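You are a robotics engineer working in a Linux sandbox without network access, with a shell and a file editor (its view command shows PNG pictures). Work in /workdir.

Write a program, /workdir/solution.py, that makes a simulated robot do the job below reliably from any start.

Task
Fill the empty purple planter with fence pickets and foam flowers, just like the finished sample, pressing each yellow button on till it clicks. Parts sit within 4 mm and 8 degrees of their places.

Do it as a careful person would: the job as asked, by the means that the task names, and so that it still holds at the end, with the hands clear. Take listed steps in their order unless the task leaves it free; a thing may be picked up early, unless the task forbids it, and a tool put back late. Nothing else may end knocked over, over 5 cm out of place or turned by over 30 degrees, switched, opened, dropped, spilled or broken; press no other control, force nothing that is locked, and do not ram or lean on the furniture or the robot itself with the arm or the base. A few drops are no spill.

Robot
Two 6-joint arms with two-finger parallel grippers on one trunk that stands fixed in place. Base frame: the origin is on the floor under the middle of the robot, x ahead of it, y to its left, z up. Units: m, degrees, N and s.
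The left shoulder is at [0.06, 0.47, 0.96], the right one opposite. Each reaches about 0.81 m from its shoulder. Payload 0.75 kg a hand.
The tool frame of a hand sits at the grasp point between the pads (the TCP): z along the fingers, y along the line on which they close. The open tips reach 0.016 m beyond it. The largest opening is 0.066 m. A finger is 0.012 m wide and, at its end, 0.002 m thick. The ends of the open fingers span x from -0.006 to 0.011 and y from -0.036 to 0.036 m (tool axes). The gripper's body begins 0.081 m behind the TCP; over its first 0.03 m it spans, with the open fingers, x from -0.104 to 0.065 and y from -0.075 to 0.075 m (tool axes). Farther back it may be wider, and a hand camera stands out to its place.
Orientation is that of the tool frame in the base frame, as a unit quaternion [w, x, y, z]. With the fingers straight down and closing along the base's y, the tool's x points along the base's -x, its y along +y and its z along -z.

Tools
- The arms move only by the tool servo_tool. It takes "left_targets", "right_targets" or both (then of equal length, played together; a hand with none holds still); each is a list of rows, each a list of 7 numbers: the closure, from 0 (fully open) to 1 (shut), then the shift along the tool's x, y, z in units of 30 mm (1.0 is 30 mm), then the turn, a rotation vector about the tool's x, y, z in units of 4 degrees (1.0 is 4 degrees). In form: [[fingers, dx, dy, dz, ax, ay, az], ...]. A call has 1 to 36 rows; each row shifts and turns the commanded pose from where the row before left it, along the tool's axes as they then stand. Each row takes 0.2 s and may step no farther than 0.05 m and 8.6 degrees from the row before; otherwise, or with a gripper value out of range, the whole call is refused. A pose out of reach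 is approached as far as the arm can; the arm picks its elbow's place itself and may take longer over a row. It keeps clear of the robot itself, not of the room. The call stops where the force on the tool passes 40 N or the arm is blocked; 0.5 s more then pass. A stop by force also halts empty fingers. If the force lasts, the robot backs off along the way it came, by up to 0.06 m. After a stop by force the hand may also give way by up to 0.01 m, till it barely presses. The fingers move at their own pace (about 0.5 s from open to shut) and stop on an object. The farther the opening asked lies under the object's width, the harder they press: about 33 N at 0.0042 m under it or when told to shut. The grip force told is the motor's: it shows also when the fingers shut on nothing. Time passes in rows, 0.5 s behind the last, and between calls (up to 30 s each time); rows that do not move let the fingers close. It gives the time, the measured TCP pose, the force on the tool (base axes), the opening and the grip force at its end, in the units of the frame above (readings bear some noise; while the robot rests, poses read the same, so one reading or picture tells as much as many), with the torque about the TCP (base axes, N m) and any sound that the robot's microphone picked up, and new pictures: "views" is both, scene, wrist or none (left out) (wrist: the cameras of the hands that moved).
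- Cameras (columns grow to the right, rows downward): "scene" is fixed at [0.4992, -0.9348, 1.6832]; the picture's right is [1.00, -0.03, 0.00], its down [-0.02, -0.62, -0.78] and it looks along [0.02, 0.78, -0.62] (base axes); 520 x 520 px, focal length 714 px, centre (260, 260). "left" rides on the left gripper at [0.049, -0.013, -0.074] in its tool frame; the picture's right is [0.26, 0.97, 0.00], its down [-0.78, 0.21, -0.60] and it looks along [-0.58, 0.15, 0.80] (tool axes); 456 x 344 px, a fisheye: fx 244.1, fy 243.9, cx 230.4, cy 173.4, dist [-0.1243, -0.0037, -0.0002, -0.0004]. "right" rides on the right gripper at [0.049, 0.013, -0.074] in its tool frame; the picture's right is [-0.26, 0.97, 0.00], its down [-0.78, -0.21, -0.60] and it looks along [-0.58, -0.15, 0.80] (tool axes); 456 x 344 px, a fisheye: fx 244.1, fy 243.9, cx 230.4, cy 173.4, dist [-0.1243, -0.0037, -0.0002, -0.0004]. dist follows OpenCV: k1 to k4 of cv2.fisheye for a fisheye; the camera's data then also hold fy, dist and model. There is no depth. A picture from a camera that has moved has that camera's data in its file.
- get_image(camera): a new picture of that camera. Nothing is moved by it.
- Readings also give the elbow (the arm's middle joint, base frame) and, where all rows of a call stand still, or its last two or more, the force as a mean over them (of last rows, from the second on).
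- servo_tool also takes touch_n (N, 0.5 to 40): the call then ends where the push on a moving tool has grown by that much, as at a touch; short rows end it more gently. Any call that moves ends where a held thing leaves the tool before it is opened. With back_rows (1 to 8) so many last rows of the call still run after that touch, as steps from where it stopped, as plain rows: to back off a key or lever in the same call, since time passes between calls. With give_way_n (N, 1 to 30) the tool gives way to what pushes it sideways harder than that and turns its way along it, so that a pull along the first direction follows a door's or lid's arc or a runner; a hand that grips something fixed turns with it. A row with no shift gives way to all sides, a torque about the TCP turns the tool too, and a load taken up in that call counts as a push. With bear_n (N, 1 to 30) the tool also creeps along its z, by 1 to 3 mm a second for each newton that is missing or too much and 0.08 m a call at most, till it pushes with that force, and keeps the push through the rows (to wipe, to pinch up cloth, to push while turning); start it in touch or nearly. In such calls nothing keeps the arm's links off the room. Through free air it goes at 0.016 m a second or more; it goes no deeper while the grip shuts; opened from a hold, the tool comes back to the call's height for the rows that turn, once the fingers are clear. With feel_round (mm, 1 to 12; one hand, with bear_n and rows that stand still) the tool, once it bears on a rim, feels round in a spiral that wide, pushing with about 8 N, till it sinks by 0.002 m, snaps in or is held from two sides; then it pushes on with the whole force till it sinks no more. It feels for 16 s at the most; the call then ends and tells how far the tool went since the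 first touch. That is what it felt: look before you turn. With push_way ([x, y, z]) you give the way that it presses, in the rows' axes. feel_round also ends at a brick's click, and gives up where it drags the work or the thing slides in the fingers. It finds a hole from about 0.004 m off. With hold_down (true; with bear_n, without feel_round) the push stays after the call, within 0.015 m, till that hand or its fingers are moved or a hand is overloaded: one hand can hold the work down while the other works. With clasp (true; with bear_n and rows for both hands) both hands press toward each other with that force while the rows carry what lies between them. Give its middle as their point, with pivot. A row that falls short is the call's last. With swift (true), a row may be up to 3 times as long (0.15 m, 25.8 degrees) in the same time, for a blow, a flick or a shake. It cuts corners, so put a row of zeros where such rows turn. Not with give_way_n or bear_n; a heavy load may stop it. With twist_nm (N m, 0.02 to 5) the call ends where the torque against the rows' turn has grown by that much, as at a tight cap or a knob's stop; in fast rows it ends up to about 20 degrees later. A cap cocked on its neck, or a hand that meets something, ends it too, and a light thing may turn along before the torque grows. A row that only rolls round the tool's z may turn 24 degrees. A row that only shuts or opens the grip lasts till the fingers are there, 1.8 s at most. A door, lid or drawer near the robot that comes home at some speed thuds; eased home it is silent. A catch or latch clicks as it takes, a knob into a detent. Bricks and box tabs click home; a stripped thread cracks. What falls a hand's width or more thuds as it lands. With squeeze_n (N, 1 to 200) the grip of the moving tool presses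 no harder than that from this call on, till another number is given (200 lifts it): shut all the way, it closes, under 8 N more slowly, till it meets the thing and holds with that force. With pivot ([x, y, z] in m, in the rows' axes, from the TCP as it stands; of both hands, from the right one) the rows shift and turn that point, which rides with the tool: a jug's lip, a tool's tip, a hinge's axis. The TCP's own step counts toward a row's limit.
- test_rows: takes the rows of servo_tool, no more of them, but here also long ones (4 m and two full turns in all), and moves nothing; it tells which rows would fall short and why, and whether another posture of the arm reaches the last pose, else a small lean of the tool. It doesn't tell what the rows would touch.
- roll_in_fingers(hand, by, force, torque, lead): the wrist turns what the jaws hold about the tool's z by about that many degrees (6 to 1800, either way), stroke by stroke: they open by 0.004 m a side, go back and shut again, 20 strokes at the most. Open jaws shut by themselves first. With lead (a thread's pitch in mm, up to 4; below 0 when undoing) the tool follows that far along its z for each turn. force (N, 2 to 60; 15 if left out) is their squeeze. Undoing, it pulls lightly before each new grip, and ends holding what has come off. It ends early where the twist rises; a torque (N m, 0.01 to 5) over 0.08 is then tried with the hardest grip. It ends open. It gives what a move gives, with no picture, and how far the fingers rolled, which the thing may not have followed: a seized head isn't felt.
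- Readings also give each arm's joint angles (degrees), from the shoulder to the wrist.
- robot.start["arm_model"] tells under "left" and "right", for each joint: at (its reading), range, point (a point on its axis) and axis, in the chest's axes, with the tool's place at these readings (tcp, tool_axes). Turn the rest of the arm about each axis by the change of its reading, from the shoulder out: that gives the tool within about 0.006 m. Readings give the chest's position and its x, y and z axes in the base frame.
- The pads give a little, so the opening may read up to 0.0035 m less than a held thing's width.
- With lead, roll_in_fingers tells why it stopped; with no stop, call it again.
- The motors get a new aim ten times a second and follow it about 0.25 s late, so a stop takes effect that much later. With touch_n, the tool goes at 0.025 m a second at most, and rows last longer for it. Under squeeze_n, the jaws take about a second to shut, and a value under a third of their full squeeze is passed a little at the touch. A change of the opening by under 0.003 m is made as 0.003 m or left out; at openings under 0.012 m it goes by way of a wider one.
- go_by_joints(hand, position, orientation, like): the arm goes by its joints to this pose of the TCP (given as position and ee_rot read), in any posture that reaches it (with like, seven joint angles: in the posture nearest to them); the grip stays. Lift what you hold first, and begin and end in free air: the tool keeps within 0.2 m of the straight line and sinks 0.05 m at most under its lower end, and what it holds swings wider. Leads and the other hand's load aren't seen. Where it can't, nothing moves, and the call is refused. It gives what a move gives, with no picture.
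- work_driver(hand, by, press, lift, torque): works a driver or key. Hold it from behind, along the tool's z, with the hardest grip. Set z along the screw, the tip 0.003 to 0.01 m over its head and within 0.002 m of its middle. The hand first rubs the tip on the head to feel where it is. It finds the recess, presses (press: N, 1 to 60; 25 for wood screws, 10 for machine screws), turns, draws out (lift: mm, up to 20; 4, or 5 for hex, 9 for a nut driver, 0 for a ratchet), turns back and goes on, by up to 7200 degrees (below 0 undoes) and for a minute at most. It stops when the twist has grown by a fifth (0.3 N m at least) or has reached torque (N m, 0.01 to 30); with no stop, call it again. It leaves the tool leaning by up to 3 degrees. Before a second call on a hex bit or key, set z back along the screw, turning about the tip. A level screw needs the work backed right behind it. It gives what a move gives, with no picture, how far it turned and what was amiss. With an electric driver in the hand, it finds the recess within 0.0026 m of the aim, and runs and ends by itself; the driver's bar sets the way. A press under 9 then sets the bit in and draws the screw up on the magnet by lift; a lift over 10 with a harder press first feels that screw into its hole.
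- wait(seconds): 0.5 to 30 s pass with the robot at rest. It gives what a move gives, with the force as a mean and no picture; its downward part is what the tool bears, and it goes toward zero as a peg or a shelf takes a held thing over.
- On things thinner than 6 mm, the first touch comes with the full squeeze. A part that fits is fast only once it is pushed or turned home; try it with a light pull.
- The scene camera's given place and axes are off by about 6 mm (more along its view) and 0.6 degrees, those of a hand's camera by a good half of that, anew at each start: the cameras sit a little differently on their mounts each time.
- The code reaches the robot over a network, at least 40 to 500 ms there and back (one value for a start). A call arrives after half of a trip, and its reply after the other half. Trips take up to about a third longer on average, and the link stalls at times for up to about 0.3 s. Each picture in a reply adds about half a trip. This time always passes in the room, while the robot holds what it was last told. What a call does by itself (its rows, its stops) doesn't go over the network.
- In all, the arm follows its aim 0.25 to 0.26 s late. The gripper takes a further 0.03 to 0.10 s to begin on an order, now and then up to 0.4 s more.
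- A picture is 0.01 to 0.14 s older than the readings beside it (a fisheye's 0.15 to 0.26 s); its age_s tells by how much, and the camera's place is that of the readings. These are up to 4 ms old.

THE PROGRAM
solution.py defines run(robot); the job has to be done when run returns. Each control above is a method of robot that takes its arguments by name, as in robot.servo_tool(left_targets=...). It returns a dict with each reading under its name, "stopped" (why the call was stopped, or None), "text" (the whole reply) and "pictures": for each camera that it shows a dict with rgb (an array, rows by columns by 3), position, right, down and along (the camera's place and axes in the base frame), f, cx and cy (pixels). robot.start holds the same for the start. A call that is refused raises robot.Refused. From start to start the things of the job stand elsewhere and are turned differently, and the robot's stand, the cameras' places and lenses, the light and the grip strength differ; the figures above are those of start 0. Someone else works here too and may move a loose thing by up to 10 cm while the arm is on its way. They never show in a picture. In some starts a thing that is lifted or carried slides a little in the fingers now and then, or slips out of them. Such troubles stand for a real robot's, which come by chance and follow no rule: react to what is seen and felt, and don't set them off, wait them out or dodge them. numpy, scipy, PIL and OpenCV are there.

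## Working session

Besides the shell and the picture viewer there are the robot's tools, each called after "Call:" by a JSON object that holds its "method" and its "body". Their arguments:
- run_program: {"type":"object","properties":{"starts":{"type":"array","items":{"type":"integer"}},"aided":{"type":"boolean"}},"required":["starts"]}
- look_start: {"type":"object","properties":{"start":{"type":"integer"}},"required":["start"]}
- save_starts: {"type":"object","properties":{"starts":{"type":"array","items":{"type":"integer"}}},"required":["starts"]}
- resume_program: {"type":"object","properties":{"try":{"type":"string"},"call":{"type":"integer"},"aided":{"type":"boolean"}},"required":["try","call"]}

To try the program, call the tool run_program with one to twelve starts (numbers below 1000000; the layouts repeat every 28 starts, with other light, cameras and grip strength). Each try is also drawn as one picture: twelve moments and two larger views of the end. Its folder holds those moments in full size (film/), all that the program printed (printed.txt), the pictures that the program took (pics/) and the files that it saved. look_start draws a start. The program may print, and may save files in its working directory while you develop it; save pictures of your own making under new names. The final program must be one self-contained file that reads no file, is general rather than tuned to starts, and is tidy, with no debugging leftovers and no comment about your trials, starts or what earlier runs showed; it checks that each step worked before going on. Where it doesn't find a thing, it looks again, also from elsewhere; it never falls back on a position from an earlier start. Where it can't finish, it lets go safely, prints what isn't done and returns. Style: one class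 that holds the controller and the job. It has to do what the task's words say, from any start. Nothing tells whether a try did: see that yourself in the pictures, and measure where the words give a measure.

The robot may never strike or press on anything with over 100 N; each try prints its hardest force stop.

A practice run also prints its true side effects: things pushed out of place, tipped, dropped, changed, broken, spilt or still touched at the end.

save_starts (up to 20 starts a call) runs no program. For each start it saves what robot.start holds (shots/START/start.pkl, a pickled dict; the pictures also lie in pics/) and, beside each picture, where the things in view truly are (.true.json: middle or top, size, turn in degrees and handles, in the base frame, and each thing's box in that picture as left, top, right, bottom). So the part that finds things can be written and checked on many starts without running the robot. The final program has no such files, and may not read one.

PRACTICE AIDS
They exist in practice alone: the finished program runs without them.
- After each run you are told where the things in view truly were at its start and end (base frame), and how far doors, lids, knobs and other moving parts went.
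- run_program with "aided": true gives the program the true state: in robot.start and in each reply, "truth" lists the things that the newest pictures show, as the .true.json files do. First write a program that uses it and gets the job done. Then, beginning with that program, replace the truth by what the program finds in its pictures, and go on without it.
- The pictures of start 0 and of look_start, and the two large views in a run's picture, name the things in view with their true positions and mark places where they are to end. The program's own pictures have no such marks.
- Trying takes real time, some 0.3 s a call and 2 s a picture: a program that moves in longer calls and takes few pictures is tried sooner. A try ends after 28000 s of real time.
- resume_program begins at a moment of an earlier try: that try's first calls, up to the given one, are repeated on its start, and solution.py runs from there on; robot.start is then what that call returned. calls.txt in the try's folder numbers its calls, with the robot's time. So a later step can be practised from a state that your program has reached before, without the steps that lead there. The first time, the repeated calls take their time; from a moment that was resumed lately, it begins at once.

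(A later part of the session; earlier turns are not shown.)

View /workdir/v/a.png

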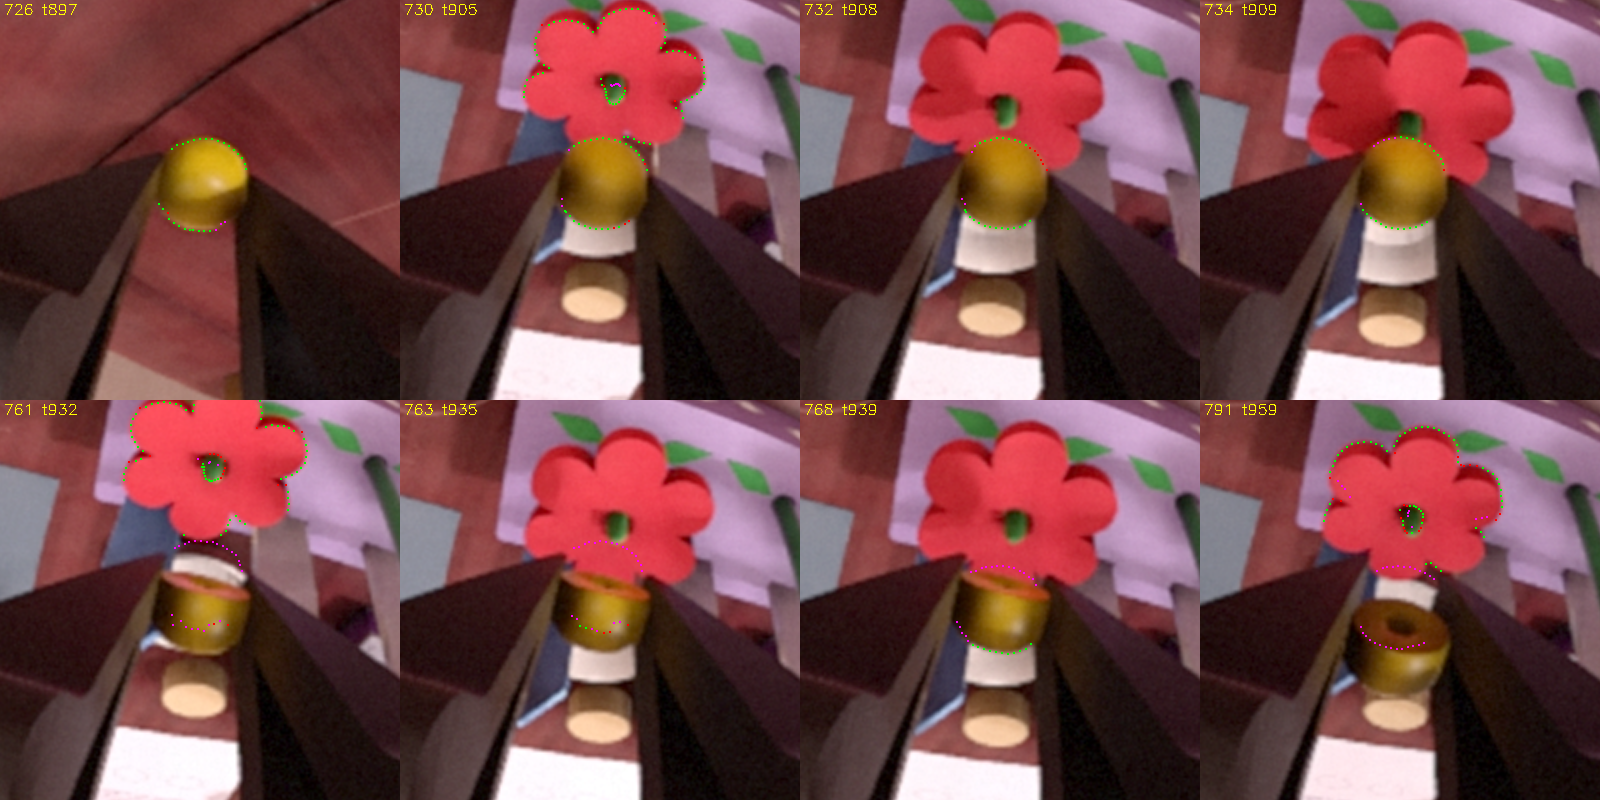

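```bash
cd /workdir && cat > k2.py <<'E'
"""button presses: heights/forces per attempt"""
import sys,glob,re
for r in sys.argv[1:]:
  for run in sorted(glob.glob('runs/%s*'%r)):
    cur=None;out=[];line=None
    for l in open(run+'/dbg.txt'):
        w=l.split()
        if len(w)<2: continue
        if w[1]=='PLAN': cur=w[2] if len(w)>2 else None
        if cur is None or not cur.startswith('bbu'): continue
        if w[1]=='attempt': line=['%s %s t%s a%s'%(run[5:].replace('start',''),cur.split('=')[0][3:-3],w[0],w[2])];out.append(line)
        elif line is None: continue
        elif w[1]=='probe':
            n=[float(x) for x in re.findall(r'-?\d+\.?\d*(?:e-?\d+)?',l)]
            if n[5]>0 and n[3]<2.2: line.append('%.1f/%d'%(n[3],n[9]))
        elif w[1]=='contact': line.append('|')
        elif 'snap' in l: line.append('SNAP')
    for line in out:
        if int(line[0].split(' a')[-1])<2: print(' '.join(line))
E
python3 k2.py 029 030 032 033 | cut -c1-190
```

```text
029_207 +55:L0 t823 a0 1.7/0 0.4/3 -2.9/2 -3.4/3 SNAP -6.2/9 |
029_207 -55:L0 t930 a0 0.6/2 -3.2/1 -4.7/2 | SNAP -6.2/9
029_207 +0:L0 t1028 a0 0.3/3 -1.1/3 SNAP -4.5/6 |
029_209 +55:R10 t470 a0 -0.7/5 -3.0/4 -4.5/5 | SNAP -6.2/5
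029_209 -55:R36 t629 a0 0.2/3 -0.8/4 -4.5/2 | -5.9/4 SNAP -6.6/6
029_209 +0:L25 t768 a0 0.0/-2 -0.2/0 -3.1/4 -5.3/6 | SNAP -6.3/8
029_212 -55:L0 t739 a0 2.0/4 -0.1/3 -2.4/3 -4.6/4 | SNAP -6.0/6
029_212 +55:R18 t836 a0 1.1/3 -1.3/2 -5.3/4 | SNAP -6.8/10
029_212 +0:L31 t927 a0 0.6/0 0.6/3 0.2/6 -0.2/7 |
029_212 +0:L31 t946 a1 1.5/0 1.1/2 -1.4/3 -2.8/5 -4.5/6 | -5.6/7 -5.4/3 SNAP -6.3/10
029_213 +55:L31 t305 a0 0.4/3 -1.1/4 -3.5/3 -5.8/2 | -6.2/4 SNAP -7.5/6
029_213 +0:R42 t752 a0 0.5/5 -1.6/2 -3.5/5 -3.9/2 -7.9/6 | -7.6/6 SNAP -9.1/11
029_213 -55:R36 t801 a0 1.7/0 1.3/-1 -1.4/3 -3.1/3 -5.4/5 | SNAP -6.5/6
029_214 +55:L0 t682 a0 1.9/1 0.4/3 -1.8/3 -3.1/7 -3.3/6 SNAP -4.1/7 |
029_214 -55:L0 t788 a0 -1.0/-1 -3.0/2 -4.1/1 | -4.2/4 SNAP -5.7/8
029_214 +0:L36 t900 a0 -0.3/4 -2.6/3 -5.2/1 | SNAP -6.5/8
029_215 +55:R0 t477 a0 0.2/3 -1.1/4 -3.2/3 -4.2/6 | SNAP -5.4/10
029_215 -55:L25 t734 a0 0.6/2 -1.7/2 -3.8/3 -6.0/4 | SNAP -7.6/4
029_215 +0:R18 t790 a0 -1.5/4 -3.8/4 -5.7/5 | SNAP -7.1/10
029_216 +55:L0 t933 a0 2.1/1 0.3/3 -2.4/1 -3.5/2 -5.5/5 | SNAP -6.9/11
029_216 -55:L18 t985 a0 1.5/4 1.9/3 -3.3/2 -5.7/4 | SNAP -7.3/7
029_216 +0:L18 t1083 a0 1.6/3 -1.8/3 -3.6/4 -5.5/6 | SNAP -6.9/10
030_206 +55:L0 t349 a0 0.9/3 -1.6/3 -2.9/3 SNAP -5.9/5 |
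030_206 -55:L10 t818 a0 SNAP |
030_206 -55:L10 t852 a1 |
030_206 -55:L0 t1105 a0 |
030_206 -55:L0 t1131 a1 |
030_206 -55:L18 t1363 a0 |
030_206 -55:L18 t1377 a1 0.1/3 -0.9/5 -1.2/6 -0.8/6 |
030_206 +0:L25 t2007 a0 |
030_206 +0:L25 t2028 a1 |
030_206 +0:L25 t2162 a0 |
030_206 +0:L25 t2182 a1 1.4/12 1.3/13 1.0/13 0.8/15 |
030_206 +0:L31 t2891 a0 2.2/5 2.1/5 |
030_206 +0:L31 t2909 a1 |
030_206 +0:L31 t3060 a0 2.1/6 1.6/5 -2.3/8 -4.2/8 | -4.5/7 -5.5/8 -6.6/13 -7.2/15 -7.9/19 -8.1/20 -10.7/23
030_206 +0:L31 t3081 a1 |
030_206 +0:L36 t3224 a0 2.0/0 1.7/3 1.5/1 1.7/2 |
030_206 +0:L36 t3240 a1 1.9/4 1.4/5 1.5/5 1.6/8 1.4/9 |
030_206 +0:L36 t3389 a0 |
030_206 +0:L36 t3400 a1 |
030_206 +0:L0 t3538 a0 |
030_206 +0:L0 t3554 a1 |
030_206 +0:L10 t3713 a0 |
030_206 +0:L10 t3726 a1 |
030_218 +55:R25 t1560 a0 0.6/0 -1.8/3 -3.5/4 -5.2/3 | -6.7/5 SNAP -7.6/7
030_218 +0:L0 t1674 a0 1.0/0 -1.3/1 -4.2/5 | SNAP -5.8/11
030_220 +55:L10 t1074 a0 -0.9/2 -2.6/2 -4.4/1 | -4.8/5 SNAP -6.0/10
030_220 +0:L0 t1179 a0 2.0/3 -0.3/4 -4.0/5 | SNAP -5.1/8
030_221 +0:L0 t1009 a0 -0.6/3 -2.4/4 -4.3/5 | -5.0/2 SNAP -6.4/6
030_221 -55:L31 t1059 a0 1.7/6 -3.1/2 -4.6/5 | -4.7/4 SNAP -6.3/2
030_221 +55:R36 t1114 a0 -1.1/4 -3.0/4 -4.8/5 | -6.5/2 SNAP -8.3/7
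030_222 +55:R10 t1187 a0 -1.3/2 -3.0/4 -3.9/3 SNAP -6.4/5 |
030_222 +0:R25 t1464 a0 -0.4/5 -4.5/4 | -6.0/5 SNAP -7.3/6
030_223 +0:L10 t874 a0 0.8/2 -2.3/4 -3.9/4 SNAP -6.3/4 |
030_223 +55:L10 t988 a0 0.5/2 -1.9/2 -4.2/4 | SNAP -5.7/7
032_14 -55:L0 t1256 a0 -0.1/3 -3.4/3 -4.6/3 | -5.0/5 SNAP -5.7/5
032_14 +55:L18 t1317 a0 1.6/3 -0.9/4 -3.4/5 -5.1/5 | -5.3/4 SNAP -6.9/9
032_14 +0:L36 t1439 a0 1.2/4 -0.6/4 -4.0/0 -5.6/2 | -6.1/6 SNAP -7.2/6
032_229 -55:L18 t826 a0 -0.4/2 -3.5/3 -5.2/3 | -5.5/5 SNAP -6.5/7
032_229 +0:L18 t950 a0 1.5/1 -0.7/-2 -1.7/2 -3.5/3 -4.7/6 | SNAP -6.2/8
032_229 +55:R25 t1006 a0 0.6/4 -2.9/3 -4.4/4 | SNAP -6.4/6
032_230 +55:L0 t934 a0 0.6/1 -3.4/2 SNAP -5.9/6 |
032_230 -55:L10 t982 a0 -0.2/3 -2.6/4 SNAP -5.4/8 |
032_230 +0:L31 t1079 a0 1.6/4 -2.1/4 -4.7/3 | -7.5/0 -8.8/7 SNAP -10.0/9
032_231 -55:L0 t773 a0 1.5/5 1.2/7 1.1/9 1.3/9 |
032_231 -55:L0 t790 a1 0.8/4 -0.9/3 -3.0/3 SNAP -5.5/5 |
032_231 +0:L31 t1017 a0 -1.1/4 -2.5/4 -4.7/1 | -5.0/5 SNAP -6.5/7
032_231 +55:R25 t1073 a0 -2.5/3 -6.1/3 | -6.3/5 SNAP -7.7/6
032_232 +55:L10 t2644 a0 1.5/4 1.0/6 0.8/5 0.7/5 |
032_232 +55:L10 t2664 a1 1.3/2 -0.2/3 -4.3/2 | SNAP -6.1/7
032_232 +0:L0 t2760 a0 0.7/3 -2.4/4 -3.6/8 SNAP -4.6/8 |
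032_233 +55:L0 t768 a0 0.5/-2 -1.4/0 -3.5/1 -5.2/5 | SNAP -7.1/9
032_233 +0:L10 t926 a0 -0.8/0 -3.3/0 SNAP -4.8/8 |
032_233 -55:R36 t985 a0 -3.8/1 -2.1/3 -5.7/4 | SNAP -7.0/5
032_234 +55:L0 t959 a0 0.6/2 -3.0/3 SNAP -4.2/6 |
032_234 -55:L10 t1002 a0 1.2/-1 -1.1/2 -4.7/2 | SNAP -6.0/6
032_234 +0:L0 t1102 a0 0.1/3 -1.6/4 -3.0/5 SNAP -4.4/8 |
032_235 +55:L0 t747 a0 1.2/3 -2.8/3 SNAP -4.0/5 |
032_235 -55:L0 t881 a0 2.1/0 1.1/0 -0.7/3 -1.9/1 -3.3/1 SNAP -4.9/7 |
032_235 +0:L0 t966 a0 -0.7/4 -3.2/7 SNAP -4.3/12 |
033_218 +0:L0 t911 a0 1.6/4 -0.9/3 -4.1/3 | SNAP -6.5/10
033_232 -55:L0 t973 a0 0.9/0 0.7/3 -1.8/3 SNAP -4.3/5 |
033_232 +0:L0 t1066 a0 1.8/5 -1.6/4 -3.2/4 -4.0/7 SNAP -5.5/12 |
033_232 +55:R25 t1120 a0 2.2/3 -1.7/2 -4.6/4 | -5.8/4 SNAP -8.3/8
033_233 +55:L0 t910 a0 1.5/2 0.1/0 -1.4/3 -4.0/3 | -4.6/7 -5.2/9 SNAP -6.8/14
033_233 +0:L10 t1064 a0 1.0/3 -2.6/3 -4.0/3 SNAP -6.3/5 |
033_233 -55:R36 t1123 a0 -0.5/4 -3.5/4 -5.1/4 | SNAP -6.9/7
033_236 +55:L0 t910 a0 0.7/5 -3.0/5 -3.8/6 -4.0/8 | SNAP -5.3/9
033_236 -55:L0 t954 a0 2.0/0 0.3/0 -2.0/0 -2.5/2 -4.4/3 | SNAP -5.8/5
033_236 +0:L25 t1045 a0 0.2/3 -1.3/3 -3.9/2 -4.7/3 | -4.6/4 SNAP -5.8/7
033_237 +55:R10 t456 a0 2.2/4 -1.8/2 -3.1/1 -4.5/2 | -4.7/2 SNAP -6.3/8
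033_237 -55:R36 t611 a0 -2.7/3 -5.5/6 | SNAP -6.9/8
033_237 +0:L25 t752 a0 -0.4/0 -2.1/0 -3.7/2 -5.1/6 | SNAP -6.2/8
033_238 -55:L0 t869 a0 1.9/3 0.2/4 -3.8/3 -5.2/3 | -5.4/6 SNAP -6.7/12
033_238 +55:L18 t909 a0 1.3/2 1.2/3 1.0/5 0.8/5 0.9/5 -1.2/6 -3.2/8 -3.8/9 -3.9/11 -4.3/13 | -4.9/14 -5.0/12 -5.6/16 -5.9/17 -6.3/18 -7.2/21 -8.9/23 -11.4/24
033_238 +55:L18 t939 a1 0.7/3 -3.0/5 -3.3/8 -3.2/9 -3.2/11 -3.3/13 | -2.8/2 -3.0/5 -3.1/9 -3.1/10 -3.0/13 -3.1/15 -3.4/17 -3.2/18 -3.3/22 -8.0/19 -12.2/24
033_238 +0:L36 t1201 a0 0.3/2 -2.1/5 -4.5/7 | -5.0/8 SNAP -6.4/9
```

```bash
cd /workdir && cat src/40_plan.py src/99_run.py; ./lg.sh 033_start238 1119 1230 "track|probe|locate" 170 | tail -22
```

```text
    # ------------------------------------------------------------ planning

    @staticmethod
    def station(rack, x):
        """The spot that a stick takes in a rack's hole or slot."""
        shape = RACKS[rack.kind]
        y, depth = (shape.hole_y, shape.hole_depth) if x in HOLE_X else (shape.slot_y, shape.slot_depth)
        return Record(carrier=rack, x=x, pose=frame(origin=(x, y, -depth)), sunk=depth)

    def goal(self, kind, x, stem=None, yaw=0.0, below=None):
        """The spot that a part takes in the finished planter, on top of the goal below it."""
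        spot = self.station(self.racks["planter"], x)
        spot.kind, spot.below, spot.part, spot.tries = kind, below, None, 0
        if stem:
            height = PARTS[stem][0] - PIN + (PARTS[below.kind][0] if kind == "button" else 0)
            spot.pose, spot.sunk = spot.pose @ flat_pose(0, 0, height, yaw), 0
        return spot

    def spot_pose(self, spot):
        return self.carrier_pose(spot.carrier) @ spot.pose

    def relay_spots(self, kind):
        """Where a part could be set down for the other hand or for another grasp."""
        row = SLOT_X if kind in PICKETS else HOLE_X if kind in STEMS else ()
        spots = [self.station(self.racks[name], x) for name in ("holder", "planter") for x in row]
        yaws = np.arange(8) * np.pi / 4 if kind in STICKS else [0]
        poses = [lying_pose(kind, x, y, yaw) for x, y in self.free_patches(24 if kind in STICKS else 38) for yaw in yaws]
        return spots + [Record(carrier=None, x=None, pose=pose, sunk=0) for pose in poses
                        if self.clearance(bulk_of(kind, pose)[:, :3]).min() > 12]

    def is_free(self, spot):
        return spot.carrier is None or not any(part.carrier is spot.carrier and part.x == spot.x for part in self.parts)

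    def clearance(self, points):
        """How far points near the table are from all known things and from the clutter around them."""
        margins = np.array([cv2.pointPolygonTest(self.area, point, True) for point in points[:, :2].tolist()]) + 25
        for rack in self.racks.values():
            margins = np.minimum(margins, gaps_to_rack(points, rack.kind, self.pose_of(rack)))
        for part in self.parts:
            if part.carrier is None and part.pose is not None:
                balls = bulk_of(part.kind, part.pose)
                margins = np.minimum(margins, np.min(np.linalg.norm(points[:, None] - balls[:, :3], axis=2) - balls[:, 3], 1))
        return margins

    def free_patches(self, radius):
        """Points on the table, among the things of the job, with nothing known within that radius."""
        points = grid(200, 400, 0, step=10) + (400, 50, TABLE)
        margins = self.clearance(points)
        patches = []
        for index in np.argsort(abs(points[:, 1]) + 0.5 * abs(points[:, 0] - 320) - np.minimum(margins, radius + 30)):
            if margins[index] > radius and all(np.linalg.norm(points[index, :2] - other) > 60 for other in patches):
                patches.append(points[index, :2])
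        return patches[:7]

    def obstacles(self):
        """All parts where they are and all goals as if filled; each is a list of balls."""
        things = [part for part in self.parts if part.pose is not None and part.carrier not in HANDS]
        things += [goal for goal in self.goals if goal.part is None]
        return Record(things=things, balls=[bulk_of(thing.kind, self.spot_pose(thing)) for thing in things])

    def rate_spot(self, kind, spot, obstacles, grasps, placing, spare_reach=3):
        """What each hand, grasp and spin of the part cost at a spot, and their gaps to the obstacles."""
        pose = self.spot_pose(spot)
        tools = pose @ spins_of(kind)[None] @ np.array([option.pose for option in grasps])[:, None]
        cost = []
        for hand in HANDS:
            outward = unit((pose[:3, 3] - SHOULDERS[hand]) * (1, 1, 0))
            upright, leaning = (np.maximum(*[posture_cost(joints_for(hand, shifted(tools, reach * outward + lift * UP)))
                                             for lift in (0, (spot.sunk or PIN) + 8)])
                                for reach in (spare_reach, spare_reach - 10))
            cost.append(np.minimum(upright, leaning + 14))
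        cost = np.array(cost)
        if placing and spot.sunk:  # the hand's camera has to see the stick's foot
            feet = np.array([invert(option.pose)[:3, 3] for option in grasps])
            cost[:, feet[:, 0] - 49 > 0.06 * (feet[:, 2] + 74)] = np.inf
        which = np.nonzero(np.isfinite(cost).any(0))
        tools, openings = tools[which], np.array([option.opening for option in grasps])[which[0]]
        points = np.array([apply(tool, hand_points(opening)) for tool, opening in zip(tools, openings)])
        points = points.reshape(len(tools), len(hand_points(0)), 3)
        fixed = np.where(points[:, :4, 2].min(1) < TABLE - 2.5, -np.inf, points[:, 8:, 2].min(1) - TABLE)
        for rack in self.racks.values():
            fixed = np.minimum(fixed, gaps_to_rack(points, rack.kind, self.pose_of(rack)).min(1))
        # The far side of the desk is cluttered and the robot's own frame is on the near side.
        ahead = np.where(points[..., 2] < SAFE_HEIGHT, points[..., 0], pose[0, 3])
        beyond = np.maximum(ahead.max(1) - max(490, pose[0, 3] + 25), 0) + 2 * np.maximum(215 - ahead.min(1), 0)
        cost[:, which[0], which[1]] += np.where(beyond < 100, 2 * (beyond / 25) ** 2, np.inf)
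        gaps = np.full((len(tools), len(obstacles.things)), np.inf)
        for column, (thing, balls) in enumerate(zip(obstacles.things, obstacles.balls)):
            same_flower = spot.x is not None and self.rack_of(thing) is self.rack_of(spot) and thing.x == spot.x
            near = np.linalg.norm(balls[:, :2] - pose[:2, 3], axis=1).min() < 260
            if near and len(tools) and thing is not spot and not same_flower:
                distances = gaps_to_hand(apply(invert(tools), balls[:, :3]), openings[:, None])
                gaps[:, column] = np.min(distances - balls[:, 3], 1)
        return Record(cost=cost + np.array([option.cost for option in grasps])[:, None], which=which, gaps=gaps, fixed=fixed)

    @staticmethod
    def spot_costs(rating, present, least_gap=-1.5):
        """The costs by hand, grasp and spin while those obstacles are present."""
        cost = rating.cost.copy()
        gaps = np.minimum(rating.gaps[:, present].min(1, initial=np.inf), rating.fixed)
        cost[:, rating.which[0], rating.which[1]] += np.where(gaps < least_gap, np.inf, crowding(gaps))
        return cost

    def route(self, part, goal, present, search):
        """The cheapest way to a goal, by way of relay spots if need be: its cost and its first move."""
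        def costs(spot, placing):
            key = (id(spot), part.kind, placing and bool(spot.sunk))
            if key not in search.ratings:
                search.ratings[key] = self.rate_spot(part.kind, spot, search.obstacles, grasps_of(part.kind), placing)
            return self.spot_costs(search.ratings[key], present)

        def taken(spot):
            return spot.x is not None and any(thing.carrier is spot.carrier and thing.x == spot.x and thing.kind in STICKS
                                              for thing, here in zip(search.obstacles.things, present) if here)

        if part.kind in STICKS and taken(goal):
            return np.inf, None
        spots = [part, goal]
        for extra in ("stations", "table"):
            picks = np.array([costs(spot, False) for spot in spots])
            for side, option in part.failures:
                picks[:, side, option] += 3
            places = np.array([costs(spot, True) for spot in spots[1:]])
            moves = picks.min(3)[:, None] + places.min(3)[None]
            risks = [10 if spot.sunk or part.kind not in STICKS else 22 for spot in spots[1:]]
            legs = moves.min((2, 3)) + risks
            onward = np.r_[0, np.full(len(spots) - 2, np.inf)]
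            for _ in range(3):
                onward = np.minimum(onward, (legs[1:] + onward).min(1))
            first = np.argmin(legs[0] + onward)
            total = legs[0, first] + onward[first]
            if total < 24 + 26 * (len(spots) > 2) or len(spots) > 2 and extra == "table":
                break
            if part.kind not in search.relays:
                search.relays[part.kind] = self.relay_spots(part.kind)
            spots = spots[:2] + [spot for spot in search.relays[part.kind] if not taken(spot)]
        side, option = np.unravel_index(np.argmin(moves[0, first]), moves.shape[2:])
        turn = np.argmin(picks[0, side, option])
        return total, Record(part=part, goal=goal, spot=spots[1 + first], hand=HANDS[side], grasp=grasps_of(part.kind)[option],
                             spin=spins_of(part.kind)[turn], choice=(side, option), cost=total)

    def plan(self):
        """Orders the open goals so that the hands have room, pickets first if possible; a list of moves."""
        obstacles = self.obstacles()
        search = Record(obstacles=obstacles, ratings={}, relays={})
        column = {id(thing): index for index, thing in enumerate(obstacles.things)}
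        spare = [part for part in self.spare_parts() if id(part) in column]
        goals = [goal for goal in self.goals if goal.part is None and goal.tries < 8]
        beam = [(0.0, np.array([not hasattr(thing, "below") for thing in obstacles.things]), [])]
        while True:
            longer = {}
            for cost, present, moves in beam:
                ready = [goal for goal in goals if not present[column[id(goal)]]
                         and (goal.below is None or goal.below.part or present[column[id(goal.below)]])]
                fence_open = any(goal.kind in PICKETS for goal in ready)
                for goal, part in product(ready, spare):
                    if part.kind != goal.kind or not present[column[id(part)]]:
                        continue
                    after = present.copy()
                    after[column[id(part)]] = False
                    step, move = self.route(part, goal, after, search)
                    after[column[id(goal)]] = True
                    total = cost + step + 4 * (fence_open and goal.kind not in PICKETS)
                    if total < longer.get(after.tobytes(), (np.inf,))[0]:
                        longer[after.tobytes()] = (total, after, moves + [move])
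            if not longer:
                return min(beam, key=lambda entry: entry[0])[2]
            # Keep the cheapest way to each set of filled goals.
            filled = [column[id(goal)] for goal in goals]
            best = {entry[1][filled].tobytes(): entry for entry in sorted(longer.values(), key=lambda entry: -entry[0])}
            beam = list(best.values())

    def spare_parts(self):
        return [part for part in self.parts if not part.sample and not any(goal.part is part for goal in self.goals)]

    # ------------------------------------------------------------ the job

    def carry_out(self, move):
        """Makes one move, and notes a setback against its goal and its grasp."""
        try:
            self.pick(move)
            self.place(move.hand, move.spot)
        except Setback as setback:
            self.say("SETBACK", setback.args[0])  #DBG
            move.goal.tries += 1
            if setback.args[1:] != (False,):
                move.part.failures.append(move.choice)

    def review(self):
        """Looks the planter over; whether all that was put into it is still there."""
        planter = self.racks["planter"]
        middle = self.pose_of(planter)[:3, 3]
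        hand = HANDS[int(middle[1] < 0)]
        views = [self.look_at(hand, middle, turn, planter) for turn in (30, -30)]
        for goal in self.goals:
            if goal.part and (goal.kind in PICKETS or goal.kind in BLOSSOMS):
                if not any([self.locate(view, goal.part) for view in views]) and not self.is_there(hand, goal.part):
                    if goal.kind in PICKETS:
                        self.lose(goal.part)
                        return False
                    print("The %s can't be seen in its place." % goal.kind)
                self.say("REVIEW", goal.kind, goal.x, apply(invert(self.spot_pose(goal)) @ self.pose_of(goal.part), PARTS[goal.kind][0] / 2 * UP) - PARTS[goal.kind][0] / 2 * UP)  #DBG
        return True

    def work(self):
        self.survey()
        setbacks = 0
        for _ in range(70):
            try:
                for hand in HANDS:
                    if self.arms[hand].held:
                        self.stow(hand)
                for part in self.spare_parts():
                    while part.pose is None and part.searches < 4:
                        self.search(part)
                moves = self.plan()
                self.say("PLAN", *["%s%s%+d:%s%d/%d%s=%.0f" % (m.part.kind[0], m.part.kind.split()[-1][:2], m.goal.x, m.hand[0].upper(), np.arccos(-m.grasp.pose[2, 2]) / DEG + .5, m.grasp.width, "" if m.spot is m.goal else ">" + (m.spot.carrier.name[0] + "%+d" % m.spot.x if m.spot.carrier else "T"), m.cost) for m in moves])  #DBG
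                if moves:
                    self.carry_out(moves[0])
                elif self.review():
                    return
            except Exception as trouble:
                traceback.print_exc()  #DBG
                print("Setback: %s." % trouble)
                setbacks += 1
                if setbacks == 8:
                    return

    def finish(self):
        """Lets go of whatever is still held, takes the hands clear and tells what isn't done."""
        for hand in sorted(HANDS, key=lambda hand: self.arms[hand].parked):
            steps = [lambda: self.set_free(hand)] * bool(self.arms[hand].held) + [lambda: self.travel(hand, PARKING[hand])]
            for step in steps:
                try:
                    step()
                except (Setback, self.robot.Refused) as trouble:
                    print("The %s hand may not be clear: %s." % (hand, trouble.args[0]))
        if not self.goals:
            print("Not done: nothing was put into the planter.")
        for goal in self.goals:
            if goal.part is None:
                print("Not done: the %s at %+d mm along the planter." % (goal.kind, goal.x))


def run(robot):
    job = PlanterJob(robot)
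    try:
        job.work()
    except Exception as trouble:
        traceback.print_exc()  #DBG
        print("The job was broken off: %s." % trouble)
    job.finish()
    job.say("cpu", time.process_time())  #DBG
    pickle.dump(job.log, open("log.pkl", "wb"))  #DBG
    pickle.dump(dict(robot.start), open("start.pkl", "wb"))  #DBG
1220 locate 1038 short picket *0.73/22/0.0 0.76/21/0.0 [0.03 0.03 0. 0.42 0.13 -0.03]
1220 locate 1038 short picket *0.80/20/0.0 0.80/20/0.0 [-0.15 -0.19 0.01 -0.5 0.67 -0.26]
1220 REVIEW short picket -67.5 [0.04 0. -0.47]
1220 locate 1038 tall picket 0.24/29/0.0 *1.00/29/0.0 [-0.48 -0. -0.02 3.19 3.01 -0.53]
1220 locate 1038 tall picket *0.90/29/0.0 0.90/29/0.0 [-0.1 0.01 -0.02 -0.53 0.49 0.14]
1220 REVIEW tall picket -22.5 [-0.11 0.46 -0. ]
1220 locate 1038 tall picket *0.71/14/0.0 0.62/13/0.0 [0.01 0.01 0.01 0.16 -0.09 0.01]
1220 locate 1038 tall picket *0.97/31/0.0 0.97/31/0.0 [-0.09 -0.11 0.01 -0.51 0.47 -0.04]
1220 REVIEW tall picket 22.5 [-0.71 0.29 -0.22]
1220 locate 1038 short picket *0.75/12/0.0 0.75/12/0.0 [0.07 0.08 -0.01 -0.43 0.12 0.06]
1220 locate 1038 short picket *0.88/26/0.0 0.88/26/0.0 [0.32 0.27 0.01 0.16 0.14 0.25]
1220 REVIEW short picket 67.5 [-0.43 0.33 -0.37]
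1220 locate 1038 pink blossom *0.98/49/0.0 0.98/50/0.0 [0.3 -1. -1.03 -1.6 -1. -0.46]
1220 locate 1038 pink blossom *0.95/58/0.0 0.95/58/0.0 [0.61 0.27 1.04 0.6 -1.97 -0.2 ]
1220 REVIEW pink blossom -55 [-0.42 0.73 0.5 ]
1220 locate 1038 orange blossom *1.00/65/0.0 0.98/64/0.0 [-0.21 -4.19 -0.12 1.64 -0.9 0.5 ]
1220 locate 1038 orange blossom *0.98/59/0.0 0.98/59/0.0 [0.22 0.84 0.76 -4.53 -2.12 -0.22]
1220 REVIEW orange blossom 0 [2.87 -0.84 0.27]
1220 locate 1038 red blossom *0.91/47/0.0 0.91/47/0.0 [-1.73 0.37 -0.11 -3.14 -1.07 0.91]
1220 locate 1038 red blossom 1.00/8/0.0 *1.00/9/0.0 [0.25 0.98 -0.24 -0.82 0.7 1.08]
1220 REVIEW red blossom 55 [0.72 1.43 -2.38]
1227 cpu 99.37
```

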